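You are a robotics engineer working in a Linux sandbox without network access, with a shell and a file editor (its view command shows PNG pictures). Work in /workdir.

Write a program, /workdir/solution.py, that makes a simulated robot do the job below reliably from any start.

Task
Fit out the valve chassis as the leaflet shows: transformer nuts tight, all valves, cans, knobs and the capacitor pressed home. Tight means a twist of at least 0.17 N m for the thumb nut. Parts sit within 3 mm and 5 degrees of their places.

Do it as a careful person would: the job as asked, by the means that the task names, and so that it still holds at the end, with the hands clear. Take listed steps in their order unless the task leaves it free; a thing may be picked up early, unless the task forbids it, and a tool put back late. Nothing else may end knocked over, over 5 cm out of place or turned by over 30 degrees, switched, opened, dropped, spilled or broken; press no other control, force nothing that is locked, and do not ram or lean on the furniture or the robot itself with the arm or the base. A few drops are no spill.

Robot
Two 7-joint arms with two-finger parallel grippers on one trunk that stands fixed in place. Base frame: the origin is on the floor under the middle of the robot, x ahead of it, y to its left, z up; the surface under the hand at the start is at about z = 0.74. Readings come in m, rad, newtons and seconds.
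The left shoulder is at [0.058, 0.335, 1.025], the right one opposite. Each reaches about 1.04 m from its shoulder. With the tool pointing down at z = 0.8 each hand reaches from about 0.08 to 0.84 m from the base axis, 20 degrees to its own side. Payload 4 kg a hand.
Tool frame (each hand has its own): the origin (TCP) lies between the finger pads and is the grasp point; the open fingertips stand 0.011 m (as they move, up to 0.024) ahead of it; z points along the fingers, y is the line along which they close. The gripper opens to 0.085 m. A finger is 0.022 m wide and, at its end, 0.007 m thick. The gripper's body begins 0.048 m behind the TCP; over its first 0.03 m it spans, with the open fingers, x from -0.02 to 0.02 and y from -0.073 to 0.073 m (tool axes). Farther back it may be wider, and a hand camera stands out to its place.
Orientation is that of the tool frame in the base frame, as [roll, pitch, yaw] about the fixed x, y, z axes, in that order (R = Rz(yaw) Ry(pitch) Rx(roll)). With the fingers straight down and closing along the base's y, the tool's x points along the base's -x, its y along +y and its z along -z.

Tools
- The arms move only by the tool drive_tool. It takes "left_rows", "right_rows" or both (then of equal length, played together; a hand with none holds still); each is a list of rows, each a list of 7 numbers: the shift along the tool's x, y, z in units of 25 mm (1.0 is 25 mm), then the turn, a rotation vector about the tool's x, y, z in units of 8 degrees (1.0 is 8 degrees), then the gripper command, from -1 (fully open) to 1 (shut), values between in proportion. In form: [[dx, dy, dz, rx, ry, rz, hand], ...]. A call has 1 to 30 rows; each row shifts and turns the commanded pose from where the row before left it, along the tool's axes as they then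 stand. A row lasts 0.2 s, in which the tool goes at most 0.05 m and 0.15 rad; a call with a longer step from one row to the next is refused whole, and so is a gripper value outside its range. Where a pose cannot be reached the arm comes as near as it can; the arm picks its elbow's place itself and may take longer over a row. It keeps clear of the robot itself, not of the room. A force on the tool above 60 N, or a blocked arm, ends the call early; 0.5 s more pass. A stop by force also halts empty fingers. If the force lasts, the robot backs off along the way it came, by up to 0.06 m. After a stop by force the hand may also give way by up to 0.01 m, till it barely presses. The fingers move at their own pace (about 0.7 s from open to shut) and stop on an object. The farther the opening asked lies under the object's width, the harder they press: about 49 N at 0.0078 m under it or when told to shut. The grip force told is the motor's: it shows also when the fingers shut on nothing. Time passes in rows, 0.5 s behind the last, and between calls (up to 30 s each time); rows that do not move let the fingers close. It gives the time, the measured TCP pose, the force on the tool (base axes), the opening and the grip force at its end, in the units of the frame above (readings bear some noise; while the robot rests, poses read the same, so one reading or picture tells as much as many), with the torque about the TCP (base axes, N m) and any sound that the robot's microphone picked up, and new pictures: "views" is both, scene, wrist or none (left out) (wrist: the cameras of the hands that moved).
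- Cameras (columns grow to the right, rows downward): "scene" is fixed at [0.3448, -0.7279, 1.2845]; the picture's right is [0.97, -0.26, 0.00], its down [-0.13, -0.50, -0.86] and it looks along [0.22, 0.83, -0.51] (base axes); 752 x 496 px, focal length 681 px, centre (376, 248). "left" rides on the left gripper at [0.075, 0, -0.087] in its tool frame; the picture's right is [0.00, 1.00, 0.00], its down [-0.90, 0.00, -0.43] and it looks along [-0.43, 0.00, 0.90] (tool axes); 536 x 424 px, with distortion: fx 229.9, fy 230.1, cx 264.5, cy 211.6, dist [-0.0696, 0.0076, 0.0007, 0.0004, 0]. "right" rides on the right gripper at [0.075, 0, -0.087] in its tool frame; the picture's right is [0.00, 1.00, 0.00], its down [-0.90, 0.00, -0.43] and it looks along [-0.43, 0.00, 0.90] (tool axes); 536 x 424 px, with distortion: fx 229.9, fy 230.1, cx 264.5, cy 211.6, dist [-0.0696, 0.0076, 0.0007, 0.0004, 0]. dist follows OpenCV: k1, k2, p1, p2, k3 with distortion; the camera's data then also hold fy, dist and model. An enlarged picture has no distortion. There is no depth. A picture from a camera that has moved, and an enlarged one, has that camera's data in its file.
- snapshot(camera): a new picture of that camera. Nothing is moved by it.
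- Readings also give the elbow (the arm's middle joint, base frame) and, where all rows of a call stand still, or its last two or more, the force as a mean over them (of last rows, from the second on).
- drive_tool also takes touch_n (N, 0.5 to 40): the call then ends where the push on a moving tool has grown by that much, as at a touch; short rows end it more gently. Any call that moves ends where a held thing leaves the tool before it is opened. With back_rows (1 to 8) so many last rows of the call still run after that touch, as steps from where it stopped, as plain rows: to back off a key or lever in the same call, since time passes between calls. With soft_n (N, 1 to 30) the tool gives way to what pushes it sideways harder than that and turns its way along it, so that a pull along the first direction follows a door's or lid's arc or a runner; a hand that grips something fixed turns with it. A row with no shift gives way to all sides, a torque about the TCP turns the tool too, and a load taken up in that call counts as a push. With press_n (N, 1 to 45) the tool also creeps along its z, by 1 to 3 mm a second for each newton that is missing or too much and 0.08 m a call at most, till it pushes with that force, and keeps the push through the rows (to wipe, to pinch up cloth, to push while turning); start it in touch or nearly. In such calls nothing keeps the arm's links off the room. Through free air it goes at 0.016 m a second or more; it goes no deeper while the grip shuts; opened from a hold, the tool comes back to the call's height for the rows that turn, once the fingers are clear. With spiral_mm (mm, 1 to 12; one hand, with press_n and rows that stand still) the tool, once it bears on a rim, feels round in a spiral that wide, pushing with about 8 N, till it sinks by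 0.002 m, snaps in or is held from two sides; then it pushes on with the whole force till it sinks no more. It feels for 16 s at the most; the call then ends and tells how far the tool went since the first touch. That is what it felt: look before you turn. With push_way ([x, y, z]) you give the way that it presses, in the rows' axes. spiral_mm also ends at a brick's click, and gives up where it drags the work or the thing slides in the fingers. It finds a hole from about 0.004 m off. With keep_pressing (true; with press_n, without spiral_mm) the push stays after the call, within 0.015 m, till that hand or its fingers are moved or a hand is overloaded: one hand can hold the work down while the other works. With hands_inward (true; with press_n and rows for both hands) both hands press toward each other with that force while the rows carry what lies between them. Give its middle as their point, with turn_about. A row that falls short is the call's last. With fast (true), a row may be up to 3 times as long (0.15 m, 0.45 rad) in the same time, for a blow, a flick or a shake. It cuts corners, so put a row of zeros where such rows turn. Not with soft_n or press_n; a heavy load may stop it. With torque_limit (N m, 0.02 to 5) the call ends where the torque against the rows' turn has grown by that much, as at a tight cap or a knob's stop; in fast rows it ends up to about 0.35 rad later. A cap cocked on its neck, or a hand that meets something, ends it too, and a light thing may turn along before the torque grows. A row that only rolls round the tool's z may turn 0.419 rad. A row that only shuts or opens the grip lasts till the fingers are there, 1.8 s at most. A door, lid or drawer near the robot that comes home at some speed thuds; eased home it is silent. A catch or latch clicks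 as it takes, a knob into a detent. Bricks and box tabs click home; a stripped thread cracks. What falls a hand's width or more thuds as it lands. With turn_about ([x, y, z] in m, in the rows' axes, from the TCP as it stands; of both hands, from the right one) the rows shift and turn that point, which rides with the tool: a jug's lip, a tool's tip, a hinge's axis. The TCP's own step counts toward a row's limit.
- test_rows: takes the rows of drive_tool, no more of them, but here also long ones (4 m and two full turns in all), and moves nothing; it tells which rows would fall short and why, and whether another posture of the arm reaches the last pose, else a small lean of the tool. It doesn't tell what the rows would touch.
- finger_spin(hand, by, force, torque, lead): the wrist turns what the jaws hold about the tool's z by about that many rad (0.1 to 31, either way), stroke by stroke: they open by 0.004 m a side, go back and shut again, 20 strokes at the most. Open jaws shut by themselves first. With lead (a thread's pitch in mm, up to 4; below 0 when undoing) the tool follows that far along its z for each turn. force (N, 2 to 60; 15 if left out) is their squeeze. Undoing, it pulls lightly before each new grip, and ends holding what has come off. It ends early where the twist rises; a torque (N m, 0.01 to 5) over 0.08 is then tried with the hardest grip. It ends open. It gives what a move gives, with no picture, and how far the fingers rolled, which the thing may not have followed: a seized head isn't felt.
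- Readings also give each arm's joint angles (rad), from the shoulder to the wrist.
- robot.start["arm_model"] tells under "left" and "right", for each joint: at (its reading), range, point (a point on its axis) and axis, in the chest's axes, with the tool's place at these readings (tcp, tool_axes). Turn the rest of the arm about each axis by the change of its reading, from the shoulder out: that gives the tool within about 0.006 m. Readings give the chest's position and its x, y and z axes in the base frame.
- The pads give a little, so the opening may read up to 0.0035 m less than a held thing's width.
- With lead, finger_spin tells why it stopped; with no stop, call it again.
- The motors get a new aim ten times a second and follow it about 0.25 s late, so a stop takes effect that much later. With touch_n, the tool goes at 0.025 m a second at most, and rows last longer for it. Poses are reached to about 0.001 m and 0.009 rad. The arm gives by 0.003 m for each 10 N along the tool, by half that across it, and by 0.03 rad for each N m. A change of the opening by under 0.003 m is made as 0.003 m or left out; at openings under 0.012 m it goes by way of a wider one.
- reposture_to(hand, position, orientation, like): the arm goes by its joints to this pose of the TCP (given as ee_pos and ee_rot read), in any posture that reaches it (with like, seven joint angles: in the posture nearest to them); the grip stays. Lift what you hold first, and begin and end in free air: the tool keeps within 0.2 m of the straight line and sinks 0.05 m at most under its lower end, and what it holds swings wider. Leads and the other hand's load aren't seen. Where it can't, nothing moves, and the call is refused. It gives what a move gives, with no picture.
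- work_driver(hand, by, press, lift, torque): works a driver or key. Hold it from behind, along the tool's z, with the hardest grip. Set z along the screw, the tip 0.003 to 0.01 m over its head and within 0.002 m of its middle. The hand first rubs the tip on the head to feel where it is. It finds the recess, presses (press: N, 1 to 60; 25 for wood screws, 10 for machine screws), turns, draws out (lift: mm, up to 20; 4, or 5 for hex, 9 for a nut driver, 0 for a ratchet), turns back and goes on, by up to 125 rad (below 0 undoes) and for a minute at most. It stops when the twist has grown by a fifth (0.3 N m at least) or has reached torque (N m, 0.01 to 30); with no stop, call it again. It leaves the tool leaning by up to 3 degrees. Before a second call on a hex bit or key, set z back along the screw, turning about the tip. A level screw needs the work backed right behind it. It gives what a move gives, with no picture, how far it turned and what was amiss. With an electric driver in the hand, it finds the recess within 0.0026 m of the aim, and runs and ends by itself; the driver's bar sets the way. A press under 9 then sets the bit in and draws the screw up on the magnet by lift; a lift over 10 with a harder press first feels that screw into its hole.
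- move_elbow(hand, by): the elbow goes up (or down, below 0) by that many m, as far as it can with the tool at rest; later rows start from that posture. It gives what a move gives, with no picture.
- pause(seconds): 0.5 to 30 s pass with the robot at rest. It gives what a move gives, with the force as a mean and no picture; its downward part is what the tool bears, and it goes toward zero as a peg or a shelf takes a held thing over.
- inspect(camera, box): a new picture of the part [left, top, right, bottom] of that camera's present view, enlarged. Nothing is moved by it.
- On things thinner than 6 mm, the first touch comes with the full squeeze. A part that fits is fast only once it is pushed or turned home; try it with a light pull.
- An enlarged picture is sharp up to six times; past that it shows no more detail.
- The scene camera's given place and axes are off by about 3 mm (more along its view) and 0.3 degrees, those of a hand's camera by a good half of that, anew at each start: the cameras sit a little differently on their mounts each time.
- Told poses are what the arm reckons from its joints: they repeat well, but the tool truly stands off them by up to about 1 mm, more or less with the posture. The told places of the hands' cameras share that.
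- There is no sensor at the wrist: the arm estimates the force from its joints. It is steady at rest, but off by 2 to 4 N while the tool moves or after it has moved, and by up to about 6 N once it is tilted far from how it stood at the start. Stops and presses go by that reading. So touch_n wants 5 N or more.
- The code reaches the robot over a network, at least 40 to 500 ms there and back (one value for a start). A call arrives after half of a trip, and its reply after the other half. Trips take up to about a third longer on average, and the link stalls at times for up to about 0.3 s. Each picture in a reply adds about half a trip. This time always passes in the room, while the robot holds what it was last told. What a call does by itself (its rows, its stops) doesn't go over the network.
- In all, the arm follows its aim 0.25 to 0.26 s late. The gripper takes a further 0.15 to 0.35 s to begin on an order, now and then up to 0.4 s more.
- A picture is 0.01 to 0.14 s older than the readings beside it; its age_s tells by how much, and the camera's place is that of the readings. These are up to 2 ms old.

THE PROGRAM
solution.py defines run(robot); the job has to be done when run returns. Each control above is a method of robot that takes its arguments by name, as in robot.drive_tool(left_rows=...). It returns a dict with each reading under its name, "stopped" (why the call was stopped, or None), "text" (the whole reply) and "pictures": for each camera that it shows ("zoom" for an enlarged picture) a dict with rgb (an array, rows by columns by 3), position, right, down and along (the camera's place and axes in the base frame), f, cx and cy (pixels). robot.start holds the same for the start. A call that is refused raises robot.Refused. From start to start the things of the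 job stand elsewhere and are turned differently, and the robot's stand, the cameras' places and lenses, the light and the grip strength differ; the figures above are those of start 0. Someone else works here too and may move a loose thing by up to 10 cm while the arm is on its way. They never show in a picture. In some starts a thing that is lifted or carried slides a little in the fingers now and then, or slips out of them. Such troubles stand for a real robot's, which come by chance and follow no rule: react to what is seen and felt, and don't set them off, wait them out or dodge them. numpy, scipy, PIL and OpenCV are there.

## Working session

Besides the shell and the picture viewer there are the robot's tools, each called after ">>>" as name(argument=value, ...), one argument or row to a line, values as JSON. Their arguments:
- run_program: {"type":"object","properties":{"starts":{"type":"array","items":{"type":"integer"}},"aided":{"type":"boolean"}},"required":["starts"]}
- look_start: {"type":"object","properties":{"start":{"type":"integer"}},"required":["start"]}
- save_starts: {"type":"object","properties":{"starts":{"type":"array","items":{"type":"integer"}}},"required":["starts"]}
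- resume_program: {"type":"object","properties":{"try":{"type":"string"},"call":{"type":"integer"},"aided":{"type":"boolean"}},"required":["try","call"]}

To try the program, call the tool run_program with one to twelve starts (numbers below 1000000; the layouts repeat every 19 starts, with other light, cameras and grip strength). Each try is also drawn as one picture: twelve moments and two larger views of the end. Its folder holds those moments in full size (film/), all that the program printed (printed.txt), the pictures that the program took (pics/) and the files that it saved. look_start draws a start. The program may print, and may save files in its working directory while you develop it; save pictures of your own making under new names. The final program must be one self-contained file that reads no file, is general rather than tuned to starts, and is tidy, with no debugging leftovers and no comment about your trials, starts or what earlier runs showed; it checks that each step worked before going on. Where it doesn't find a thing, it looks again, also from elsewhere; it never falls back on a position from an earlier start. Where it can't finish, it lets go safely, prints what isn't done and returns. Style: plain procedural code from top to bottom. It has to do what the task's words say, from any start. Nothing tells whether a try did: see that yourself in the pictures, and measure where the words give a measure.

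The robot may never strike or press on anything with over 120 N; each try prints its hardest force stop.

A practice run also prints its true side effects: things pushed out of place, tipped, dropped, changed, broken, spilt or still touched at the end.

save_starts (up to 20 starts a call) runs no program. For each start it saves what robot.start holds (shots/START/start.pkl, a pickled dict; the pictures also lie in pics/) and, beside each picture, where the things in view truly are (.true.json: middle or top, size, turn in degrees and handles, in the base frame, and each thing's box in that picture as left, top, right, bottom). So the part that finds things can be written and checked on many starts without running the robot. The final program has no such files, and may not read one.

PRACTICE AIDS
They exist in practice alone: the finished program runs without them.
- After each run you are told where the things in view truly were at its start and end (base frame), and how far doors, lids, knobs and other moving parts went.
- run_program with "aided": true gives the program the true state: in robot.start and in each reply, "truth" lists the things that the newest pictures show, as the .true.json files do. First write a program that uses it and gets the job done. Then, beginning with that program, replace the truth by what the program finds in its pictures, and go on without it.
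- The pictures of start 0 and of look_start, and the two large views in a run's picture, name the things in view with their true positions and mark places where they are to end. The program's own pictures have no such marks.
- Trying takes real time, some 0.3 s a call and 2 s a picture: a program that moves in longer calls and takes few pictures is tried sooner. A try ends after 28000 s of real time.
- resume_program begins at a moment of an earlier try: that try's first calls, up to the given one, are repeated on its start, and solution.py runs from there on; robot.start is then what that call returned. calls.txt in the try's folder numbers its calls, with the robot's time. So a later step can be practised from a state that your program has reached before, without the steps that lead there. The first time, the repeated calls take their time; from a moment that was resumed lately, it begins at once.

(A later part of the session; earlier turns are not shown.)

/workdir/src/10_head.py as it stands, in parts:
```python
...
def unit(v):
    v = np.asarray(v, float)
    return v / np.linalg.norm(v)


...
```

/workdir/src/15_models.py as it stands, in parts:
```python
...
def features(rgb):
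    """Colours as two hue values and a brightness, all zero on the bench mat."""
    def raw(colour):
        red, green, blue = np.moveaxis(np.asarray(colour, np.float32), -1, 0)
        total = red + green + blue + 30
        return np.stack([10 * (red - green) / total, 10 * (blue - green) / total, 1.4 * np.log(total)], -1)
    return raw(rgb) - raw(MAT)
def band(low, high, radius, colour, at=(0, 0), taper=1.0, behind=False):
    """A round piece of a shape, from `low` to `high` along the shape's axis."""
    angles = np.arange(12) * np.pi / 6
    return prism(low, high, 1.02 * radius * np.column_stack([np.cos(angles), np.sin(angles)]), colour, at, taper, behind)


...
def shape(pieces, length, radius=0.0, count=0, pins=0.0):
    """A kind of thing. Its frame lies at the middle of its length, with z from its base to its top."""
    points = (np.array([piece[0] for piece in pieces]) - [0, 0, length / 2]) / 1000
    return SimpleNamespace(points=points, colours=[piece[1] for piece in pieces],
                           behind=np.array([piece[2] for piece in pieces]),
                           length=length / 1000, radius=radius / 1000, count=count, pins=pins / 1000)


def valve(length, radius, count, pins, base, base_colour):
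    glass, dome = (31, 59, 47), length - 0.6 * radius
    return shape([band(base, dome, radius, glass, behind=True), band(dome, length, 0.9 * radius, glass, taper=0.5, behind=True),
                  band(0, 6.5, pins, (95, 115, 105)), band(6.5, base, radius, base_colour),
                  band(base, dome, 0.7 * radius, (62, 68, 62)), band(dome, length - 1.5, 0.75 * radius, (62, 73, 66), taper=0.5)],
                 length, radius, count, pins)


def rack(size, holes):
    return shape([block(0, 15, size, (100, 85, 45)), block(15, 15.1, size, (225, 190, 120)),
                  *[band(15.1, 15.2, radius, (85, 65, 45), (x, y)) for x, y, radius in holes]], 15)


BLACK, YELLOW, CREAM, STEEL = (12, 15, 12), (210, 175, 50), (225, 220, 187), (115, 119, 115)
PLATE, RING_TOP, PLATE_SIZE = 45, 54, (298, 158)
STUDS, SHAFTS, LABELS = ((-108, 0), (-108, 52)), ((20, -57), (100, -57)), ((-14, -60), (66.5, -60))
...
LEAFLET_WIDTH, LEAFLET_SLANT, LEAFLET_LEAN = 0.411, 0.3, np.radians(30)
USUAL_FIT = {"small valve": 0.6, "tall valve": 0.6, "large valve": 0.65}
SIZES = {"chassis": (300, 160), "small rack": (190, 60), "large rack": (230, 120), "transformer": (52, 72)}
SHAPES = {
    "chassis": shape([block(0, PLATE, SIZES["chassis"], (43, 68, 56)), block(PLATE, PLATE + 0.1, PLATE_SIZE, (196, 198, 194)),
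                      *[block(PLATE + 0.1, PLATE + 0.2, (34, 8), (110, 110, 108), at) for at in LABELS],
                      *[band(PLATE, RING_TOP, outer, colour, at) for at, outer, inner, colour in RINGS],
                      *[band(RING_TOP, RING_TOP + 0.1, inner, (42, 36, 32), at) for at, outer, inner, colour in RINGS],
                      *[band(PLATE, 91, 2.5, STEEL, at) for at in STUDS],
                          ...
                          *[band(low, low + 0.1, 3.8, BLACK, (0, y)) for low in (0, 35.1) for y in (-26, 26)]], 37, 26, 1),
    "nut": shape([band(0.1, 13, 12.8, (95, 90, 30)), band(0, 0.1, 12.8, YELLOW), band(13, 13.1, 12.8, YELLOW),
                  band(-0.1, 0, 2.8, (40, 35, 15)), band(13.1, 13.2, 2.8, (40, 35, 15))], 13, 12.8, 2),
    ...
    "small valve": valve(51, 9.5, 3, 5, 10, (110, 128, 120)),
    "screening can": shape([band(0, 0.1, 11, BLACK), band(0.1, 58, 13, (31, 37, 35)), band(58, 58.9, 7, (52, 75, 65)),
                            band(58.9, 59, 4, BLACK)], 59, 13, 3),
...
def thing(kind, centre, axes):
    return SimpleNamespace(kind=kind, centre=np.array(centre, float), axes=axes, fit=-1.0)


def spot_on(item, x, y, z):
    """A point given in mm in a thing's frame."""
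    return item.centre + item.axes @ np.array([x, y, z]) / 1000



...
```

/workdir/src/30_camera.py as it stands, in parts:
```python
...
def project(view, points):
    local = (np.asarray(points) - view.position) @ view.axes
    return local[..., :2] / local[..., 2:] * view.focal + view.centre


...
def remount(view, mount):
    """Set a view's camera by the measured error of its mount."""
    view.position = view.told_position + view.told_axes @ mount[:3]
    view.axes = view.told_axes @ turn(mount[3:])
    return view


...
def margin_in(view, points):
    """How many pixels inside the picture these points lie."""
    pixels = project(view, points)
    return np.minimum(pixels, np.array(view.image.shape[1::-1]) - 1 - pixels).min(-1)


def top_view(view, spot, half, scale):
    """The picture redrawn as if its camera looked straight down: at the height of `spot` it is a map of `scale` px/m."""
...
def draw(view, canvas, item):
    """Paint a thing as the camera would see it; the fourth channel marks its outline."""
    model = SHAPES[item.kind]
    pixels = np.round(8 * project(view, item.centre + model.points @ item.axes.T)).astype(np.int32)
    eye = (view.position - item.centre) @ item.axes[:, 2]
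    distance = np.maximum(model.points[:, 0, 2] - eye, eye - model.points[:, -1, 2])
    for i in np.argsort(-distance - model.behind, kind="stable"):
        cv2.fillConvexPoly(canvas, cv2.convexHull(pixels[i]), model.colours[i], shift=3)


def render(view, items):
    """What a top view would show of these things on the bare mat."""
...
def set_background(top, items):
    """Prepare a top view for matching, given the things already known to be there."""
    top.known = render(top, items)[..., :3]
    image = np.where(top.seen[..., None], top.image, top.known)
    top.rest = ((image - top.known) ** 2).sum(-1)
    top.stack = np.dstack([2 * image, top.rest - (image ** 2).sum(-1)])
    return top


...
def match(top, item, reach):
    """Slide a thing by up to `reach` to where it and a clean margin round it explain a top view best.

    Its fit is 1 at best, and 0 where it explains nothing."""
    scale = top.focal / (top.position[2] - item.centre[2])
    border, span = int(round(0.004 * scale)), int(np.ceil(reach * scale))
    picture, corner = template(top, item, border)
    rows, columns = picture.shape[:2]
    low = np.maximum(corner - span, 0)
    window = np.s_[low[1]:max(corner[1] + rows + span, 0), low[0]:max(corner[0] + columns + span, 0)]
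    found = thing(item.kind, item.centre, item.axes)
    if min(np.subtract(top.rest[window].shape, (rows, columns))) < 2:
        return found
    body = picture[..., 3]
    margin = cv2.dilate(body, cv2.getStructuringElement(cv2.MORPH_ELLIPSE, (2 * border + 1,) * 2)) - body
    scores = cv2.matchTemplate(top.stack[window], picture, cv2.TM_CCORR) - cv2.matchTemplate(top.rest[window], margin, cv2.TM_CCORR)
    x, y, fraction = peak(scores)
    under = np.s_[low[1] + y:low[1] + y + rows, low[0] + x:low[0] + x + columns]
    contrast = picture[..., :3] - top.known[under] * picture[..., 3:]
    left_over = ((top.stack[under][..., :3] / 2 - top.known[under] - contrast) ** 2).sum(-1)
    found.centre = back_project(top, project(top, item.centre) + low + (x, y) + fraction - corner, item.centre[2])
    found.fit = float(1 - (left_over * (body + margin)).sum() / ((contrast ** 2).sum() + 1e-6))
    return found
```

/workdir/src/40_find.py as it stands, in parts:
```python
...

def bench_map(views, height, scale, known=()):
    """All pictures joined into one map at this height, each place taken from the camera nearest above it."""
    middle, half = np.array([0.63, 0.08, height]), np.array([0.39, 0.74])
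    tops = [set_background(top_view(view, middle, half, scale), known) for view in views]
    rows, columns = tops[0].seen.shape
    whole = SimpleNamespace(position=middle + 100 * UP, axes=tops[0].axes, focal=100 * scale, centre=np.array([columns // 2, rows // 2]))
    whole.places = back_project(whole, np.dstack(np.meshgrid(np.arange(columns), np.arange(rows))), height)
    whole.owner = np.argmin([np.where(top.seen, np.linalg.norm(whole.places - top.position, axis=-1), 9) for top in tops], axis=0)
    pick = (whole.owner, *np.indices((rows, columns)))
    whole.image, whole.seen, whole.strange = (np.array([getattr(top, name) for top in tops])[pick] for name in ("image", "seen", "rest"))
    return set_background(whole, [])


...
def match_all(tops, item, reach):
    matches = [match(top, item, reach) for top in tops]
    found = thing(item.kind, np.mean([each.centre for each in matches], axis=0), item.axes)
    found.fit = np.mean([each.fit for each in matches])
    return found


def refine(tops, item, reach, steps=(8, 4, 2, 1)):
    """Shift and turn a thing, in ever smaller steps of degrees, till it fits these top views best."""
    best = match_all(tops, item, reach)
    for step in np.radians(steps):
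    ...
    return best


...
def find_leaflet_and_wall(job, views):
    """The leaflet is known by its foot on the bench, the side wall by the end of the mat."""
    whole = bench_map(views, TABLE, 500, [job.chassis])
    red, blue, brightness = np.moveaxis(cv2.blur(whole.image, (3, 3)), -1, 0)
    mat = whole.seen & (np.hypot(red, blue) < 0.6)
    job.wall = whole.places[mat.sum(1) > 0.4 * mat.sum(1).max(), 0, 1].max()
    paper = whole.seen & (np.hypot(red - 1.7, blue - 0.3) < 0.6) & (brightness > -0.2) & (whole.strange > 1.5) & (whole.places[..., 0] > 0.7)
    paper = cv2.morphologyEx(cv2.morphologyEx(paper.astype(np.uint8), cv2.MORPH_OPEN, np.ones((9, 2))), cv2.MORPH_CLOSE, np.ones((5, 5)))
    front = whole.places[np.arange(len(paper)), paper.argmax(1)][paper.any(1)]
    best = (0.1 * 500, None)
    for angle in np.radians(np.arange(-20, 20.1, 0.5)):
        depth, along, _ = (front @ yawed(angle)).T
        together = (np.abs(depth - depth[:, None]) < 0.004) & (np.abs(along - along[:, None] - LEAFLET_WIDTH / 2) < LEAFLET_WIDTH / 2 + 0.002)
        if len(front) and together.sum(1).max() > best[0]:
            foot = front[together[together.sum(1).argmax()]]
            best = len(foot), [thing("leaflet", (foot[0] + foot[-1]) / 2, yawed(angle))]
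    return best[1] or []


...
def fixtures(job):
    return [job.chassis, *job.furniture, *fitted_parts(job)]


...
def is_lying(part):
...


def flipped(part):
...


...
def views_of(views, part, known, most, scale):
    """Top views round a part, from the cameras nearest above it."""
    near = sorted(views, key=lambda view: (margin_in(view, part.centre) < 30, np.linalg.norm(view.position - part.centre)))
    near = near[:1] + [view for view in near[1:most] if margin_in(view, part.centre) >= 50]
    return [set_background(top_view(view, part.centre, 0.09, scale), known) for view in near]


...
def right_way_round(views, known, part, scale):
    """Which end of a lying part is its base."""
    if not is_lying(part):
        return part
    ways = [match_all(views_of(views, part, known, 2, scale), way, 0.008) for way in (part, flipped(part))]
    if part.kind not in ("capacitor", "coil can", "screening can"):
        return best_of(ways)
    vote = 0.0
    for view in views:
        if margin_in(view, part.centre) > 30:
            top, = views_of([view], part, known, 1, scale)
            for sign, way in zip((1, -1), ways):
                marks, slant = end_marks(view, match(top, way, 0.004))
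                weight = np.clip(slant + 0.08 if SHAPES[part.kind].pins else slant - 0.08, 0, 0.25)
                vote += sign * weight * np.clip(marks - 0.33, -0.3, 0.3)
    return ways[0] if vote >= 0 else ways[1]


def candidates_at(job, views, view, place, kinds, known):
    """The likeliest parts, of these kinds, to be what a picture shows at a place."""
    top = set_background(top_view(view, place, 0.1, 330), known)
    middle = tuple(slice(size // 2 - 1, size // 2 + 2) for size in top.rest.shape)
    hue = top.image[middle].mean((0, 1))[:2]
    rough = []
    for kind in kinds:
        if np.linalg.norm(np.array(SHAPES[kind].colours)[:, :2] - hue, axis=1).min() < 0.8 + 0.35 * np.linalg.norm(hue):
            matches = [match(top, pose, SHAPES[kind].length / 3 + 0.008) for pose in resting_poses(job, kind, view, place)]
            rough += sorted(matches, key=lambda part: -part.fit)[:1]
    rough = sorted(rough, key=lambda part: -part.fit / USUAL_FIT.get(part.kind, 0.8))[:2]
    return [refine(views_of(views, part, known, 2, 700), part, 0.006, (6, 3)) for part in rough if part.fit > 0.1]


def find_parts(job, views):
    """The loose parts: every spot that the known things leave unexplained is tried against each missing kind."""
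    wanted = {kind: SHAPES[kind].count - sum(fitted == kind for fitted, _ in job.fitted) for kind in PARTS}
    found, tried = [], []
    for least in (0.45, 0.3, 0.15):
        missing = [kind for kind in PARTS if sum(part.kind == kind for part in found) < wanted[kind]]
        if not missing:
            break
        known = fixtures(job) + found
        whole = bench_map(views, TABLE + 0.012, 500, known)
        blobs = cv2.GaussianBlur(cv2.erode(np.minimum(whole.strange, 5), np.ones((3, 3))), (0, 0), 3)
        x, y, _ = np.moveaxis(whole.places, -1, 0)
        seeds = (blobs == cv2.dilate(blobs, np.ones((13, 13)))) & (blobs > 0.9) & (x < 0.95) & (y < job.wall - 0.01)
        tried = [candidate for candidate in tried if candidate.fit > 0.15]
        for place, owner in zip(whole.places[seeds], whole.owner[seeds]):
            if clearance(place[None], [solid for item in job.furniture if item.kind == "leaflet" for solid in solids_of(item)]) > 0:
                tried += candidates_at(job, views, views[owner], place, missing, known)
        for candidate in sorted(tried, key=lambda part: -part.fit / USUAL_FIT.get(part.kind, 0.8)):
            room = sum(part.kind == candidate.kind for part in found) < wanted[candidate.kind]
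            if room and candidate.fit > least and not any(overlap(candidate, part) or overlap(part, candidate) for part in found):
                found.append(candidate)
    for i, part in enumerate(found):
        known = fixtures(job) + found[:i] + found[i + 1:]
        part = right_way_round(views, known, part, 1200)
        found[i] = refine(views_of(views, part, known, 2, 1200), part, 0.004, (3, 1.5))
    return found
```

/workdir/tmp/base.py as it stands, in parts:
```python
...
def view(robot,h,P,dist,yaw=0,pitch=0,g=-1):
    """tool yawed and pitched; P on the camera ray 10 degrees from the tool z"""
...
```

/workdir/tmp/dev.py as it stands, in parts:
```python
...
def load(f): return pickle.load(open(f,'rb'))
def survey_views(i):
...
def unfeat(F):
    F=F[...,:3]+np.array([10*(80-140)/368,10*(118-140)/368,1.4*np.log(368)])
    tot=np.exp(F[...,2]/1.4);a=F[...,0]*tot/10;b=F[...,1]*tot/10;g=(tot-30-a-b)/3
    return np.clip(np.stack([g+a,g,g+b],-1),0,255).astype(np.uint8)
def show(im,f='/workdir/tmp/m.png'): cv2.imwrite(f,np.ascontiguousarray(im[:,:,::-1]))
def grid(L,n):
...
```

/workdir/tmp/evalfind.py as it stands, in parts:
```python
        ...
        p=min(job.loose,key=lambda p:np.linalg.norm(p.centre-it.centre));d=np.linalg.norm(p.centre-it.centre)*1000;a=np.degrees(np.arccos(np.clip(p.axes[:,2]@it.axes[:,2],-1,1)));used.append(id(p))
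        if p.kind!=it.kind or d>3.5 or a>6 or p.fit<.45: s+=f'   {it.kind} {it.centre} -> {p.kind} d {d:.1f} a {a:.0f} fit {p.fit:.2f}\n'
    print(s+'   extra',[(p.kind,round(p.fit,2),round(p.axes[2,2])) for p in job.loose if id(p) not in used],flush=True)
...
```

```bash
cd /workdir && cat > tmp/q.py <<'E'
exec(open('/workdir/tmp/dev.py').read())
TI=load('/workdir/tmp/truthitems.pkl')
L=[]
def add(i,c,extra=None):
    V,T=survey_views(i);job=load(f'/workdir/data/world{i}.pkl');[remount(v,job.mount[v.hand]) for v in V]
    if c is None: c=[p for p in job.loose if p.kind=='nut' and is_lying(p)][0].centre
    p=thing('nut',c,np.eye(3));tops=views_of(V,p,fixtures(job)+job.loose,2,1000)
    for t in (tops*2)[:2]: L.extend([unfeat(t.image),unfeat(t.known)])
for i,c in ((3,None),(5,[.645,.129,.753]),(13,[.869,-.382,.753]),(10,[.704,-.249,.769]),(14,[.699,-.123,.769]),(18,[.68,-.335,.785]),(15,[.675,-.144,.75]),(16,[.739,.077,.75]),(13,[.372,.369,.755]),(18,[.656,-.482,.751])): add(i,c)
show(grid(L,8))
for i in (2,4,8): print([(f.kind,f.centre) for f in load(f'/workdir/data/world{i}.pkl').furniture])
E
python3 tmp/q.py
```

```text
[('leaflet', array([0.827, 0.141, 0.74 ])), ('large rack', array([ 0.6   , -0.2091,  0.7475])), ('small rack', array([ 0.9012, -0.6201,  0.7475]))]
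[('leaflet', array([0.809, 0.078, 0.74 ])), ('large rack', array([ 0.6004, -0.2164,  0.7475])), ('small rack', array([ 0.9051, -0.6241,  0.7475]))]
[('leaflet', array([0.81 , 0.003, 0.74 ])), ('large rack', array([ 0.5977, -0.309 ,  0.7475])), ('small rack', array([0.97  , 0.4522, 0.7475]))]
```

View /workdir/tmp/m.png

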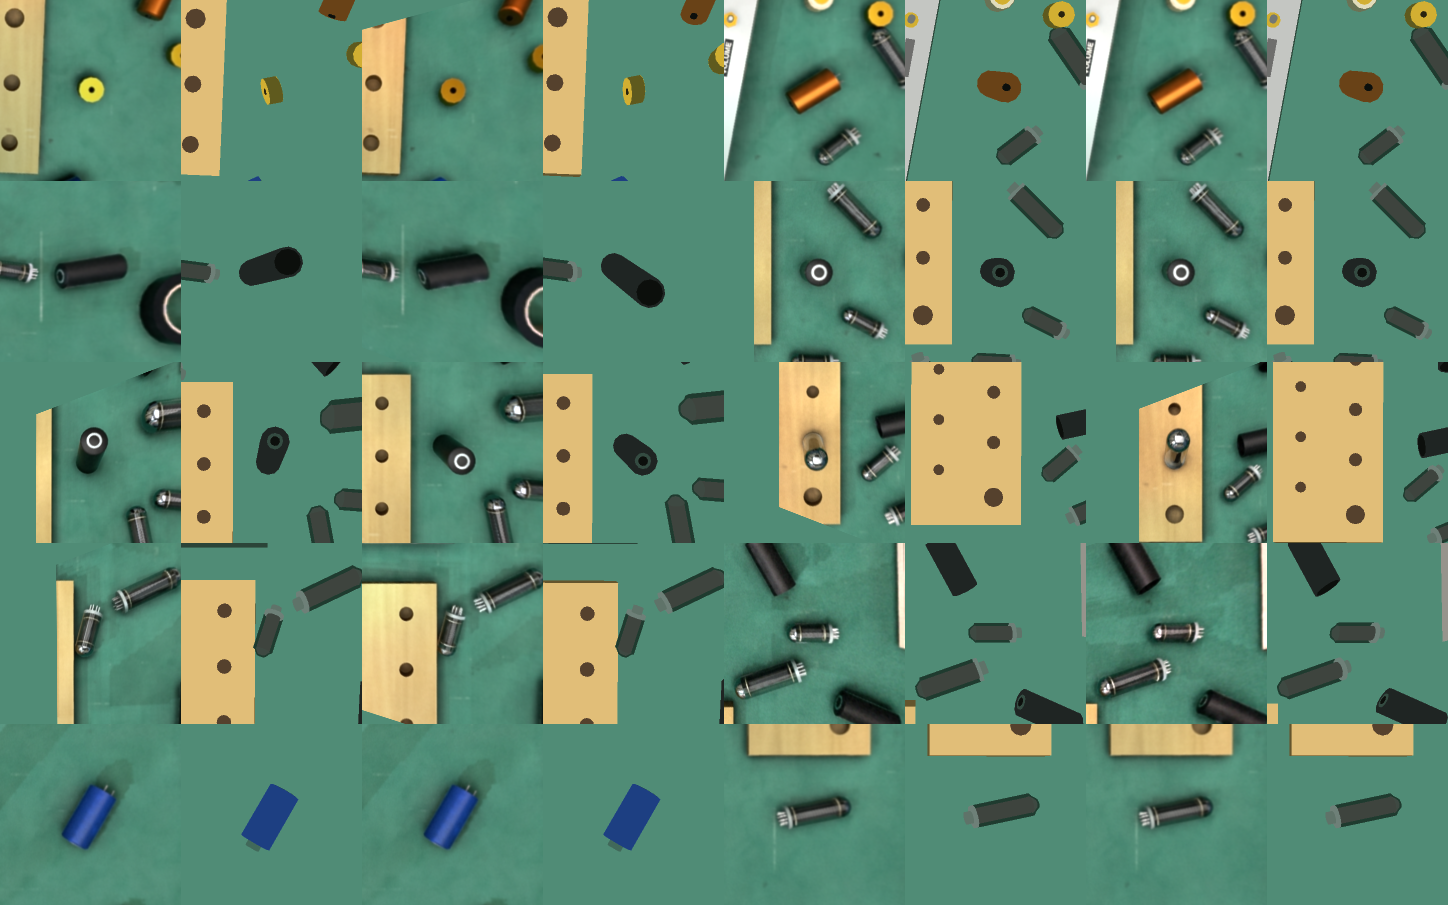

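```bash
cd /workdir && python3 - <<'E'
p='/workdir/src/30_camera.py';s=open(p).read()
s=s.replace("top.stack = np.dstack([2 * image, top.rest - (image ** 2).sum(-1)])","top.stack = np.dstack([2 * (image - top.known), (top.known ** 2 - image ** 2).sum(-1)])")
s=s.replace('''    left_over = ((top.stack[under][..., :3] / 2 - top.known[under] - contrast) ** 2).sum(-1)
''','')
s=s.replace("float(1 - (left_over * (body + margin)).sum() / ((contrast ** 2).sum() + 1e-6))","float(scores[y, x] / ((contrast ** 2).sum() + 1e-6))")
s=s.replace('''    for i in np.argsort(-distance - model.behind, kind="stable"):
        cv2.fillConvexPoly(canvas, cv2.convexHull(pixels[i]), model.colours[i], shift=3)''','''    foot = item.centre[2] - (model.radius if is_lying(item) else model.length / 2)
    seen_through = BACKDROPS[np.searchsorted([0.005, 0.03], foot - TABLE)]
    for i in np.argsort(-distance - model.glass, kind="stable"):
        cv2.fillConvexPoly(canvas, cv2.convexHull(pixels[i]), (model.colours[i] + model.glass[i] * seen_through).tolist(), shift=3)''')
open(p,'w').write(s)
p='/workdir/src/15_models.py';s=open(p).read()
s=s.replace("behind","glass").replace("glass, dome = (31, 59, 47)","tint, dome = (31, 59, 47)").replace("radius, glass, glass=True","radius, tint, glass=True").replace("radius, glass, taper","radius, tint, taper")
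s=s.replace("colours=[piece[1] for piece in pieces]","colours=np.array([piece[1] for piece in pieces])")
s=s.replace("(225, 190, 120)","WOOD").replace("(196, 198, 194)","ALUMINIUM")
s=s.replace("PLATE, RING_TOP, PLATE_SIZE =","WOOD, ALUMINIUM = (225, 190, 120), (196, 198, 194)\nBACKDROPS = np.column_stack([features([MAT, WOOD, ALUMINIUM]), np.zeros(3)])\nPLATE, RING_TOP, PLATE_SIZE =")
s=s.replace("band(58, 58.9, 7, (52, 75, 65))","band(58, 58.9, 7, (130, 140, 132))")
s=s.replace("band(0, 0.1, 12.8, YELLOW), band(13, 13.1, 12.8, YELLOW)","band(0, 0.1, 12.8, BRASS), band(13, 13.1, 12.8, BRASS)").replace("WOOD, ALUMINIUM = (225, 190, 120),","BRASS, WOOD, ALUMINIUM = (180, 148, 36), (225, 190, 120),")
open(p,'w').write(s)
p='/workdir/src/40_find.py';s=open(p).read()
s=s.replace("np.array(SHAPES[kind].colours)[:, :2]","SHAPES[kind].colours[:, :2]")
s=s.replace('''            rough += sorted(matches, key=lambda part: -part.fit)[:1]
    rough = sorted(rough, key=lambda part: -part.fit / USUAL_FIT.get(part.kind, 0.8))[:2]
''','''            for lying in (True, False):
                rough += sorted((part for part in matches if is_lying(part) == lying), key=merit)[-1:]
    rough = sorted(rough, key=merit)[-3:]
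''')
s=s.replace("for candidate in sorted(tried, key=lambda part: -part.fit / USUAL_FIT.get(part.kind, 0.8)):","for candidate in sorted(tried, key=merit, reverse=True):")
s=s.replace('''def candidates_at(''','''def merit(part):
    """A match's fit beside what is usual for its kind, less a doubt where it rests in an unlikely way."""
    unlikely = is_lying(part) if part.kind in FLAT_PARTS else not is_lying(part)
    return part.fit / USUAL_FIT.get(part.kind, 0.85) - 0.15 * unlikely


def candidates_at(''')
open(p,'w').write(s)
p='/workdir/src/15_models.py';s=open(p).read()
s=s.replace('''USUAL_FIT = {"small valve": 0.6, "tall valve": 0.6, "large valve": 0.65}''','''FLAT_PARTS = ("transformer", "nut", "knob")
USUAL_FIT = {"small valve": 0.68, "tall valve": 0.68, "large valve": 0.72, "screening can": 0.75}''')
open(p,'w').write(s)
E
sed -i 's/d>3.5 or a>6/d>5.5 or a>7/' tmp/evalfind.py
cat > tmp/evalall.sh <<'E'
export OMP_NUM_THREADS=1; cd /workdir; (python3 tmp/evalfind.py 0 1 2 3 4 5 6 7 8 9 > tmp/a.txt 2>&1 &  python3 tmp/evalfind.py 10 11 12 13 14 15 16 17 18 > tmp/b.txt 2>&1; wait); cat tmp/a.txt tmp/b.txt | sed "s/('leafl', -1.0), //; s/chassis //; s/'//g" | tr '\n' '#' | sed 's/#   extra/ /g' | tr '#' '\n'
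E
bash tmp/evalall.sh
```

```text
0 0.92 [37, 36] [-0.5  0.1] -0.0 furn [(large, 0.97), (small, 0.95)] wall 0.794 t [ 2.3  1.   5.2 13.2] N 18  [(nut, 0.92, 1), (knob, 0.86, 1), (nut, 0.86, 1)]
1 0.96 [29, 29] [-0.8  0.8] 0.2 furn [(large, 0.97), (small, 0.95)] wall 0.792 t [2.5 0.9 4.9 8.6] N 18  [(nut, 0.92, 1), (knob, 0.9, 1), (nut, 0.89, 1)]
2 0.93 [41, 41] [0.1 1.1] 0.0 furn [(large, 0.97), (small, 0.95)] wall 0.774 t [1.8 0.9 4.4 8.3] N 18  [(knob, 0.91, 1), (nut, 0.86, 1), (nut, 0.84, 1)]
3 0.92 [40, 41] [ 2.  -0.6] 0.5 furn [(large, 0.96), (small, 0.96)] wall 0.674 t [2.1 0.9 4.7 6.1] N 18  [(nut, 0.89, 1), (knob, 0.84, 1), (nut, 0.82, 1)]
4 0.93 [26, 26] [-0.5 -1.6] -0.1 furn [(large, 0.97), (small, 0.95)] wall 0.77 t [2.  0.9 4.8 8.7] N 18
   screening can [ 0.753 -0.037  0.753] -> screening can d 2.3 a 180 fit 0.73  [(knob, 0.88, 1), (nut, 0.86, 1), (nut, 0.85, 1)]
5 0.92 [28, 28] [-0.5  0.2] -0.5 furn [(large, 0.92), (small, 0.94)] wall 0.79 t [1.9 0.9 4.9 8.8] N 18
   coil can [0.645 0.129 0.753] -> coil can d 16.8 a 90 fit 0.50
   screening can [ 0.767 -0.038  0.753] -> screening can d 2.0 a 180 fit 0.77  [(nut, 0.88, 1), (knob, 0.84, 1), (nut, 0.82, 1)]
6 0.92 [39, 40] [-1.   0.6] 0.1 furn [(large, 0.98), (small, 0.95)] wall 0.676 t [1.8 0.9 4.5 7.5] N 18  [(nut, 0.89, 1), (nut, 0.89, 1), (knob, 0.79, 1)]
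7 0.93 [31, 29] [-0.4  1.2] 0.3 furn [(large, 0.98), (small, 0.96)] wall 0.794 t [ 2.1  1.   5.  11.4] N 18  [(knob, 0.9, 1), (nut, 0.89, 1), (nut, 0.84, 1)]
8 0.93 [44, 45] [-2.6  1.4] 0.0 furn [(large, 0.96), (small, 0.95)] wall 0.676 t [1.9 1.1 5.  8.6] N 18  [(nut, 0.9, 1), (knob, 0.88, 1), (nut, 0.86, 1)]
9 0.94 [33, 34] [ 2.  -0.3] 0.2 furn [(large, 0.97), (small, 0.95)] wall 0.77 t [ 2.8  1.5  5.3 10.8] N 18  [(nut, 0.88, 1), (knob, 0.86, 1), (nut, 0.84, 1)]
10 0.93 [33, 33] [0.  0.1] 0.2 furn [(large, 0.98), (small, 0.96)] wall 0.772 t [2.3 0.9 4.9 8.8] N 18  [(nut, 0.89, 1), (knob, 0.88, 1), (nut, 0.83, 1)]
11 0.92 [38, 38] [-1.8 -1.1] 0.3 furn [(large, 0.95), (small, 0.94)] wall 0.77 t [1.9 1.  5.1 8.5] N 18  [(nut, 0.92, 1), (knob, 0.91, 1), (nut, 0.89, 1)]
12 0.94 [38, 37] [-1.5  0.7] 0.0 furn [(large, 0.96), (small, 0.93)] wall 0.724 t [1.8 0.9 4.7 7.8] N 18
   screening can [ 0.797 -0.412  0.753] -> screening can d 2.5 a 180 fit 0.71  [(nut, 0.9, 1), (knob, 0.88, 1), (nut, 0.86, 1)]
13 0.92 [46, 47] [-0.9  0.1] 0.0 furn [(large, 0.96), (small, 0.96)] wall 0.674 t [1.7 0.9 4.7 6.6] N 18
   capacitor [0.372  0.369  0.7555] -> capacitor d 6.3 a 180 fit 0.92  [(nut, 0.91, 1), (nut, 0.89, 1), (knob, 0.84, 1)]
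14 0.91 [33, 34] [0.1 0. ] 0.1 furn [(large, 0.98), (small, 0.96)] wall 0.792 t [ 1.9  1.   5.1 13.1] N 18
   screening can [ 0.404 -0.071  0.753] -> screening can d 1.3 a 179 fit 0.74
   screening can [ 0.699 -0.123  0.769] -> tall valve d 105.4 a 90 fit 0.71  [(nut, 0.91, 1), (knob, 0.91, 1), (nut, 0.87, 1), (screening can, 0.34, 0)]
15 0.92 [39, 41] [-2.   1.5] -0.1 furn [(large, 0.96), (small, 0.95)] wall 0.774 t [2.  1.1 4.7 9.1] N 18
   small valve [ 0.675  -0.144   0.7495] -> small valve d 3.6 a 8 fit 0.30
   screening can [ 0.914 -0.147  0.753] -> screening can d 3.5 a 179 fit 0.66  [(knob, 0.89, 1), (nut, 0.86, 1), (nut, 0.86, 1)]
16 0.92 [30, 31] [-2.1  0.4] -0.2 furn [(large, 0.97), (small, 0.94)] wall 0.79 t [ 1.9  0.9  4.6 12.6] N 18
   small valve [0.739  0.077  0.7495] -> small valve d 0.6 a 3 fit 0.45  [(nut, 0.86, 1), (knob, 0.84, 1), (nut, 0.74, 1)]
17 0.93 [32, 31] [-2.5  1.6] -0.4 furn [(large, 0.97), (small, 0.95)] wall 0.772 t [2.1 1.1 4.8 8.8] N 18
   screening can [ 0.419 -0.054  0.753] -> screening can d 2.5 a 180 fit 0.75  [(knob, 0.87, 1), (nut, 0.84, 1), (nut, 0.81, 1)]
18 0.9 [38, 37] [-0.4  1.8] -0.2 furn [(large, 0.98), (small, 0.95)] wall 0.678 t [ 2.1  1.   6.5 11.3] N 18
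   tall valve [ 0.656 -0.482  0.751] -> tall valve d 6.8 a 1 fit 0.61
   tall valve [ 0.68  -0.335  0.785] -> small valve d 86.7 a 90 fit 0.61  [(nut, 0.89, 1), (knob, 0.86, 1), (nut, 0.79, 1), (tall valve, 0.2, 0)]
```

```bash
cd /workdir && cat > tmp/q.py <<'E'
exec(open('/workdir/tmp/dev.py').read())
TI=load('/workdir/tmp/truthitems.pkl')
L=[]
for i,c in ((5,[.645,.129,.753]),(14,[.699,-.123,.769]),(18,[.68,-.335,.785]),(15,[.675,-.144,.75]),(16,[.739,.077,.75])):
    V,T=survey_views(i);job=load(f'/workdir/data/world{i}.pkl');[remount(v,job.mount[v.hand]) for v in V]
    it=min(TI[i],key=lambda p:np.linalg.norm(p.centre-c));known=fixtures(job)
    tops=views_of(V,it,known,2,1000);m=refine(tops,it,.008);print(i,it.kind,'true pose fit',[match(t,m,.004).fit for t in tops])
    for t in (tops*2)[:2]: L.extend([unfeat(t.image),unfeat(render(t,known+[m]))])
    whole = bench_map(V, TABLE + 0.012, 500, known)
    blobs = cv2.GaussianBlur(cv2.erode(np.minimum(whole.strange, 5), np.ones((3, 3))), (0, 0), 3)
    seeds = (blobs == cv2.dilate(blobs, np.ones((13, 13)))) & (blobs > 0.5)&(np.linalg.norm(whole.places-c,axis=-1)<.05)
    for place,o,b in zip(whole.places[seeds],whole.owner[seeds],blobs[seeds]):
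        top = top_view(V[o], place, 0.1, 330)
        print('  ',place,b,top.image[32:35,32:35].mean((0,1)),[(p.kind,is_lying(p),round(p.fit,2)) for p in candidates_at(job,V,V[o],place,PARTS,known)])
show(cv2.resize(grid(L,8),None,fx=1,fy=1))
print({k:SHAPES[k].colours[:,:3].round(1).tolist() for k in ('coil can',)})
E
python3 tmp/q.py
```

```text
5 coil can true pose fit [0.8313482403755188]
   [0.642 0.128 0.752] 4.597694 [ 1.6617 -0.947   0.1976] [('coil can', True, 0.45), ('coil can', False, 0.51), ('nut', False, 0.26)]
14 screening can true pose fit [0.4864308536052704, 0.4646809697151184]
   [ 0.696 -0.122  0.752] 3.3518412 [ 0.1253 -0.2442 -2.0594] [('small valve', True, 0.09), ('tall valve', True, 0.2), ('large valve', True, 0.17)]
18 tall valve true pose fit [0.4292251169681549, 0.478166401386261]
15 small valve true pose fit [0.3899194598197937, 0.311514675617218]
   [ 0.67  -0.148  0.752] 1.9802316 [ 1.5392  0.4047 -0.3174] [('tall valve', True, 0.4), ('large valve', True, 0.46), ('small valve', True, 0.38)]
16 small valve true pose fit [0.4093765616416931, 0.49148014187812805]
   [0.736 0.08  0.752] 1.919511 [ 1.3291  0.4092 -0.9   ] [('large valve', True, 0.32), ('tall valve', True, 0.36), ('small valve', True, 0.5)]
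{'coil can': [[0.2, -0.1, -0.4], [3.4, -1.3, -0.7], [1.2, 0.2, -2.3]]}
```

View /workdir/tmp/m.png

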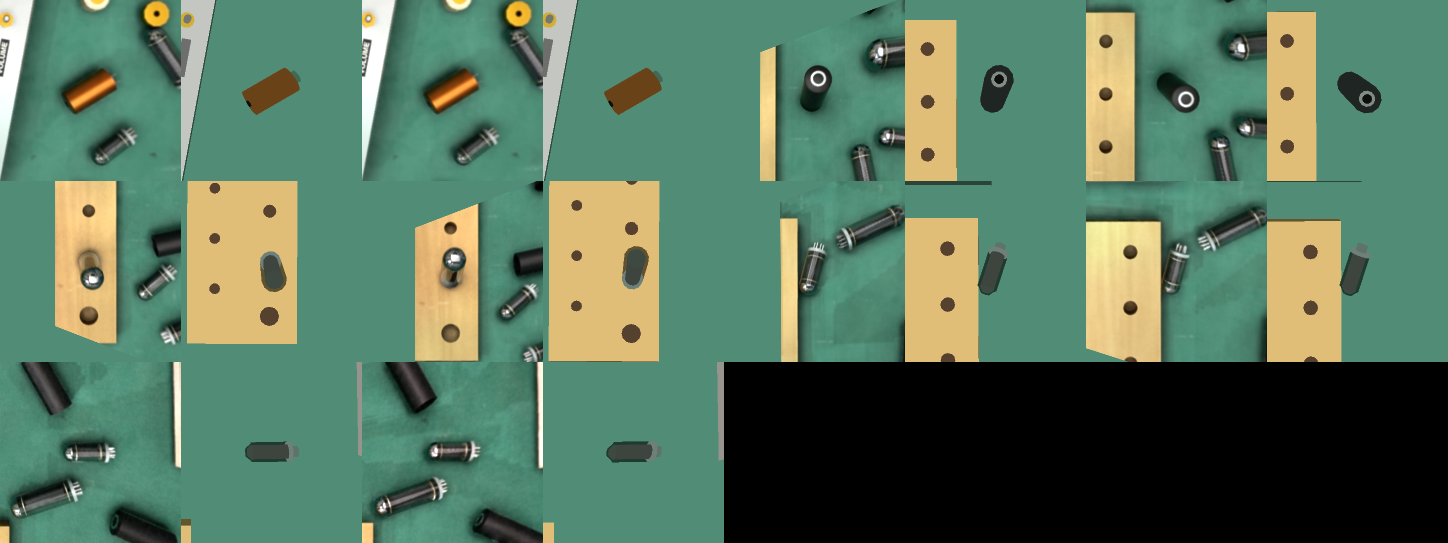

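```bash
cd /workdir && python3 - <<'E'
p='/workdir/src/40_find.py';s=open(p).read()
s=s.replace("    whole.owner = np.argmin([np.where(top.seen, np.linalg.norm(whole.places - top.position, axis=-1), 9) for top in tops], axis=0)\n",
"    whole.owner = np.argmin([awkwardness(view, whole.places) for view in views], axis=0)\n")
s=s.replace("def bench_map(",'''def awkwardness(view, places):
    """Low for a camera that looks straight down on a place and has it well inside its picture."""
    margin = margin_in(view, places)
    return np.linalg.norm((places - view.position)[..., :2], axis=-1) + np.maximum(55 - margin, 0) * 0.004 + (margin < 1)


def bench_map(''')
s=s.replace("near = sorted(views, key=lambda view: (margin_in(view, part.centre) < 30, np.linalg.norm(view.position - part.centre)))","near = sorted(views, key=lambda view: awkwardness(view, part.centre))")
open(p,'w').write(s)
E
cat > tmp/q.py <<'E'
exec(open('/workdir/tmp/dev.py').read())
import sys
TI=load('/workdir/tmp/truthitems.pkl');wb=float(sys.argv[1])/1.4
for m in SHAPES.values(): m.colours[:,2]*=wb
BACKDROPS[:,2]*=wb
R={}
for i in range(19):
    V,T=survey_views(i);job=load(f'/workdir/data/world{i}.pkl');[remount(v,job.mount[v.hand]) for v in V]
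    for v in V: v.image[...,2]*=wb
    known=fixtures(job)
    for it in TI[i]:
        if 'valve' not in it.kind and 'screen' not in it.kind or not is_lying(it): continue
        for sc in (450,800):
            tops=views_of(V,it,known,2,sc);f={}
            for k in ('small valve','tall valve','large valve','screening can'):
                c=it.centre.copy();c[2]=TABLE+SHAPES[k].radius
                f[k]=match_all(tops,thing(k,c,it.axes),.015).fit
            fl=match_all(tops,flipped(it),.01).fit
            R.setdefault((sc,it.kind),[]).append((f[it.kind],f[it.kind]-max(v for k,v in f.items() if k!=it.kind),f[it.kind]-fl))
for k in sorted(R): print(sys.argv[1],k,*[np.round(x,2) for x in np.percentile(R[k],[0,5,50],axis=0).T])
E
export OMP_NUM_THREADS=1; (python3 tmp/q.py 1.4 > tmp/a.txt; python3 tmp/q.py 0.7 >> tmp/a.txt) & python3 tmp/q.py 1.0; wait; cat tmp/a.txt
```

```text
1.0 (450, 'large valve') [0.67 0.68 0.73] [0.23 0.27 0.32] [0.22 0.25 0.31]
1.0 (450, 'screening can') [0.66 0.7  0.76] [0.14 0.16 0.21] [-0.05 -0.03  0.  ]
1.0 (450, 'small valve') [0.49 0.62 0.73] [0.04 0.1  0.21] [0.   0.07 0.11]
1.0 (450, 'tall valve') [0.62 0.66 0.75] [-0.    0.05  0.13] [0.   0.04 0.07]
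1.0 (800, 'large valve') [0.66 0.66 0.72] [0.2  0.23 0.31] [0.23 0.26 0.32]
1.0 (800, 'screening can') [0.64 0.69 0.75] [0.14 0.16 0.21] [-0.04 -0.03  0.  ]
1.0 (800, 'small valve') [0.4  0.59 0.71] [-0.02  0.11  0.22] [0.02 0.07 0.12]
1.0 (800, 'tall valve') [0.6  0.64 0.74] [0.01 0.05 0.12] [0.01 0.05 0.08]
1.4 (450, 'large valve') [0.65 0.66 0.71] [0.2  0.24 0.29] [0.21 0.24 0.28]
1.4 (450, 'screening can') [0.67 0.7  0.76] [0.17 0.18 0.24] [-0.06 -0.04  0.  ]
1.4 (450, 'small valve') [0.44 0.54 0.67] [-0.    0.07  0.18] [0.04 0.11 0.16]
1.4 (450, 'tall valve') [0.55 0.58 0.7 ] [0.01 0.05 0.14] [0.02 0.05 0.11]
1.4 (800, 'large valve') [0.62 0.63 0.69] [0.18 0.2  0.27] [0.22 0.25 0.29]
1.4 (800, 'screening can') [0.66 0.69 0.75] [0.18 0.18 0.24] [-0.05 -0.04  0.  ]
1.4 (800, 'small valve') [0.35 0.51 0.65] [-0.06  0.06  0.18] [0.05 0.11 0.17]
1.4 (800, 'tall valve') [0.54 0.57 0.68] [0.02 0.06 0.14] [0.04 0.06 0.11]
0.7 (450, 'large valve') [0.67 0.69 0.75] [0.26 0.26 0.34] [0.23 0.27 0.32]
0.7 (450, 'screening can') [0.66 0.71 0.76] [0.1  0.12 0.18] [-0.03 -0.02  0.  ]
0.7 (450, 'small valve') [0.53 0.66 0.77] [0.06 0.11 0.23] [-0.01  0.04  0.07]
0.7 (450, 'tall valve') [0.66 0.7  0.78] [0.   0.05 0.11] [-0.02  0.03  0.05]
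0.7 (800, 'large valve') [0.66 0.66 0.74] [0.22 0.23 0.31] [0.23 0.28 0.34]
0.7 (800, 'screening can') [0.65 0.7  0.76] [0.12 0.14 0.19] [-0.02 -0.02  0.  ]
0.7 (800, 'small valve') [0.43 0.64 0.76] [-0.    0.13  0.24] [-0.    0.04  0.07]
0.7 (800, 'tall valve') [0.65 0.69 0.77] [0.01 0.04 0.11] [-0.    0.03  0.05]
```

```bash
cd /workdir && sed -i 's/1.4 \* np.log(total)/np.log(total)/' src/15_models.py && sed -i 's/1.4\*np.log(368)/np.log(368)/; s#F\[...,2\]/1.4#F[...,2]#' tmp/dev.py && cat > tmp/q.py <<'E'
exec(open('/workdir/tmp/dev.py').read())
TI=load('/workdir/tmp/truthitems.pkl')
def collar(view,part):
    model=SHAPES[part.kind];axis=part.axes[:,2];across=unit(np.cross(axis,view.position-part.centre))
    pts=part.centre+(np.linspace(.003,.013,21)-model.length/2)[:,None,None]*axis+np.array([-.9,-.8,-.7,.7,.8,.9])[:,None]*model.radius*across
    uv=project(view,pts).astype(np.float32)
    F=cv2.remap(view.image,uv[...,0],uv[...,1],cv2.INTER_LINEAR).mean(1)
    return np.convolve(F[:,2]+float(sys.argv[1])*F[:,0],np.ones(5)/5,'valid').max()
R={}
for i in range(19):
    V,T=survey_views(i);job=load(f'/workdir/data/world{i}.pkl');[remount(v,job.mount[v.hand]) for v in V]
    known=fixtures(job)
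    for it in TI[i]:
        if it.kind not in ('small valve','tall valve') or not is_lying(it): continue
        for v in V:
            if margin_in(v,it.centre)<50: continue
            tops=views_of([v],it,known,1,1200)
            a=refine(tops,it,.01,(3,));b=match(tops[0],flipped(a),.008)
            R.setdefault(it.kind,[]).append((a.fit-b.fit,collar(v,a)-collar(v,b),collar(v,a),collar(v,b),a.fit-b.fit+.2*(collar(v,a)-collar(v,b))))
for k in sorted(R): print(k,len(R[k]),*[np.round(x,2) for x in np.percentile(R[k],[0,2,10,50,100],axis=0).T],sep='\n  ')
E
export OMP_NUM_THREADS=1; python3 tmp/q.py 0 > tmp/a.txt & python3 tmp/q.py 0.4; wait; cat tmp/a.txt
```

```text
small valve
  137
  [0.01 0.04 0.09 0.13 0.2 ]
  [-0.38  0.27  0.67  0.91  1.47]
  [0.29 0.39 0.48 0.61 0.96]
  [-0.65 -0.59 -0.47 -0.28  0.85]
  [-0.06  0.1   0.23  0.31  0.48]
tall valve
  126
  [0.01 0.04 0.07 0.09 0.15]
  [0.38 0.46 0.59 0.85 1.34]
  [0.22 0.31 0.46 0.63 1.04]
  [-0.69 -0.62 -0.43 -0.23  0.29]
  [0.1  0.13 0.19 0.26 0.41]
small valve
  137
  [0.01 0.04 0.09 0.13 0.2 ]
  [-0.15  0.33  0.54  0.69  1.08]
  [-0.11 -0.02  0.05  0.13  0.41]
  [-0.83 -0.77 -0.69 -0.56  0.15]
  [-0.02  0.11  0.2   0.27  0.4 ]
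tall valve
  126
  [0.01 0.04 0.07 0.09 0.15]
  [0.14 0.37 0.46 0.68 1.04]
  [-0.31 -0.11  0.02  0.15  0.44]
  [-0.84 -0.75 -0.66 -0.52 -0.2 ]
  [0.09 0.1  0.17 0.22 0.35]
```

```bash
cd /workdir && sed -i 's/USUAL_FIT = .*/USUAL_FIT = {"small valve": 0.72, "tall valve": 0.74, "large valve": 0.73, "screening can": 0.76}/' src/15_models.py && sed -i 's/(blobs > 0.9)/(blobs > 0.7)/; s/np.clip(marks - 0.33, -0.3, 0.3)/np.clip(marks - 0.22, -0.2, 0.2)/; s/(brightness > -0.2) & (whole.strange > 1.5)/(brightness > -0.15) \& (whole.strange > 1.5)/' src/40_find.py && bash tmp/evalall.sh; python3 - <<'E'
exec(open('/workdir/tmp/dev.py').read())
L=[]
for i in range(19):
    V,T=survey_views(i);job=load(f'/workdir/data/world{i}.pkl');[remount(v,job.mount[v.hand]) for v in V]
    w=bench_map(V,.74,400);im=unfeat(w.image).copy();f=job.furniture[0]
    a,b=[tuple(project(w,spot_on(f,0,y,0)).astype(int).tolist()) for y in (-205,205)];cv2.line(im,a,b,(255,0,0));L.append(im[100:450,170:])
show(grid(L,10))
E
```

```text
0 0.94 [33, 31] [-0.7 -0. ] 0.0 furn [(large, 0.97), (small, 0.95)] wall 0.794 t [2.8 1.  6.6 9.7] N 18
   tall valve [0.769 0.176 0.751] -> tall valve d 1.3 a 177 fit 0.65  [(nut, 0.94, 1), (knob, 0.88, 1), (nut, 0.88, 1)]
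1 0.96 [26, 27] [-0.8  0.9] 0.2 furn [(large, 0.97), (small, 0.96)] wall 0.792 t [ 2.7  1.   7.  12.6] N 18  [(nut, 0.94, 1), (knob, 0.92, 1), (nut, 0.91, 1)]
2 0.95 [38, 37] [-0.4  0.7] 0.0 furn [(large, 0.97), (small, 0.96)] wall 0.774 t [3.1 1.3 7.7 9.3] N 18  [(knob, 0.93, 1), (nut, 0.87, 1), (nut, 0.85, 1)]
3 0.94 [36, 37] [ 1.8 -0.7] 0.5 furn [(large, 0.97), (small, 0.97)] wall 0.674 t [2.5 1.  6.5 7.2] N 18  [(nut, 0.91, 1), (knob, 0.86, 1), (nut, 0.84, 1)]
4 0.94 [20, 19] [-0.4 -1.6] -0.1 furn [(large, 0.98), (small, 0.96)] wall 0.77 t [2.6 0.9 6.6 9. ] N 18
   screening can [ 0.753 -0.037  0.753] -> screening can d 1.7 a 180 fit 0.73  [(knob, 0.91, 1), (nut, 0.88, 1), (nut, 0.86, 1)]
5 0.94 [26, 25] [-0.5  0.2] -0.5 furn [(large, 0.93), (small, 0.95)] wall 0.79 t [ 2.5  0.9  6.4 10.3] N 18
   screening can [ 0.655 -0.369  0.753] -> screening can d 2.4 a 180 fit 0.77
   screening can [ 0.767 -0.038  0.753] -> screening can d 1.5 a 180 fit 0.76  [(nut, 0.91, 1), (knob, 0.86, 1), (nut, 0.84, 1)]
6 0.94 [36, 36] [-1.5  0.9] 0.1 furn [(large, 0.98), (small, 0.96)] wall 0.676 t [2.4 0.9 6.2 7.9] N 18
   screening can [ 0.717 -0.306  0.753] -> screening can d 2.0 a 179 fit 0.75  [(nut, 0.9, 1), (nut, 0.87, 1), (knob, 0.83, 1)]
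7 0.94 [27, 28] [-0.3  1. ] 0.3 furn [(large, 0.99), (small, 0.97)] wall 0.794 t [ 2.3  0.9  7.2 10.8] N 18
   screening can [0.616 0.039 0.753] -> screening can d 1.9 a 179 fit 0.79  [(knob, 0.93, 1), (nut, 0.9, 1), (nut, 0.86, 1)]
8 0.95 [44, 40] [-2.5  1.6] 0.0 furn [(large, 0.96), (small, 0.96)] wall 0.676 t [2.4 1.  5.6 8.5] N 18  [(nut, 0.91, 1), (knob, 0.9, 1), (nut, 0.88, 1)]
9 0.95 [30, 33] [ 2.1 -0.5] 0.2 furn [(large, 0.97), (small, 0.96)] wall 0.77 t [ 2.5  1.1  6.8 10.3] N 18
   screening can [ 0.785 -0.275  0.753] -> screening can d 3.4 a 180 fit 0.73  [(knob, 0.89, 1), (nut, 0.89, 1), (nut, 0.87, 1)]
10 0.94 [29, 29] [0.2 0. ] 0.2 furn [(large, 0.98), (small, 0.97)] wall 0.772 t [3.1 1.1 6.7 9. ] N 18  [(nut, 0.91, 1), (knob, 0.9, 1), (nut, 0.85, 1)]
11 0.93 [35, 36] [-1.8 -1.2] 0.3 furn [(large, 0.95), (small, 0.95)] wall 0.77 t [ 3.   1.4  6.8 11.2] N 18
   screening can [ 0.828 -0.164  0.753] -> screening can d 3.0 a 180 fit 0.75  [(nut, 0.94, 1), (knob, 0.93, 1), (nut, 0.9, 1)]
12 0.95 [36, 32] [-1.3  0.6] 0.1 furn [(large, 0.96), (small, 0.95)] wall 0.724 t [2.9 1.  6.4 8.4] N 18  [(nut, 0.92, 1), (knob, 0.9, 1), (nut, 0.88, 1)]
13 0.94 [42, 45] [-0.8  0.1] 0.0 furn [(large, 0.97), (small, 0.96)] wall 0.674 t [2.5 1.1 6.8 6.8] N 18
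   capacitor [0.372  0.369  0.7555] -> capacitor d 6.3 a 180 fit 0.93  [(nut, 0.93, 1), (nut, 0.9, 1), (knob, 0.86, 1)]
14 0.92 [28, 31] [ 0. -0.] 0.1 furn [(large, 0.98), (small, 0.97)] wall 0.79 t [ 2.9  0.9  6.2 12.8] N 18
   screening can [ 0.404 -0.071  0.753] -> screening can d 1.3 a 179 fit 0.75
   screening can [ 0.699 -0.123  0.769] -> tall valve d 105.6 a 90 fit 0.76  [(knob, 0.93, 1), (nut, 0.92, 1), (nut, 0.89, 1), (screening can, 0.32, 0)]
15 0.93 [38, 35] [-2.   1.7] -0.1 furn [(large, 0.97), (small, 0.96)] wall 0.774 t [2.7 1.  6.4 7.7] N 18
   small valve [ 0.675  -0.144   0.7495] -> small valve d 4.2 a 6 fit 0.43
   screening can [ 0.914 -0.147  0.753] -> screening can d 3.2 a 179 fit 0.67  [(knob, 0.91, 1), (nut, 0.88, 1), (nut, 0.88, 1)]
16 0.94 [27, 27] [-2.1  0.5] -0.2 furn [(large, 0.98), (small, 0.95)] wall 0.79 t [ 2.2  0.9  5.9 13.9] N 18
   transformer [0.756 0.637 0.758] -> coil can d 13.8 a 90 fit 0.79
   coil can [0.677 0.523 0.753] -> transformer d 11.0 a 90 fit 0.33  [(nut, 0.89, 1), (knob, 0.88, 1), (nut, 0.77, 1)]
17 0.94 [28, 27] [-2.6  1.4] -0.4 furn [(large, 0.98), (small, 0.96)] wall 0.772 t [2.6 1.  6.1 7.6] N 18
   screening can [ 0.419 -0.054  0.753] -> screening can d 1.9 a 179 fit 0.75  [(knob, 0.89, 1), (nut, 0.86, 1), (nut, 0.83, 1)]
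18 0.93 [36, 35] [-0.4  1.8] -0.2 furn [(large, 0.98), (small, 0.96)] wall 0.678 t [ 2.4  0.9  5.9 10.3] N 17
   tall valve [ 0.68  -0.335  0.785] -> small valve d 86.6 a 90 fit 0.70
   screening can [ 0.785 -0.202  0.753] -> screening can d 1.3 a 180 fit 0.69  [(knob, 0.91, 1), (nut, 0.89, 1), (nut, 0.81, 1)]
```

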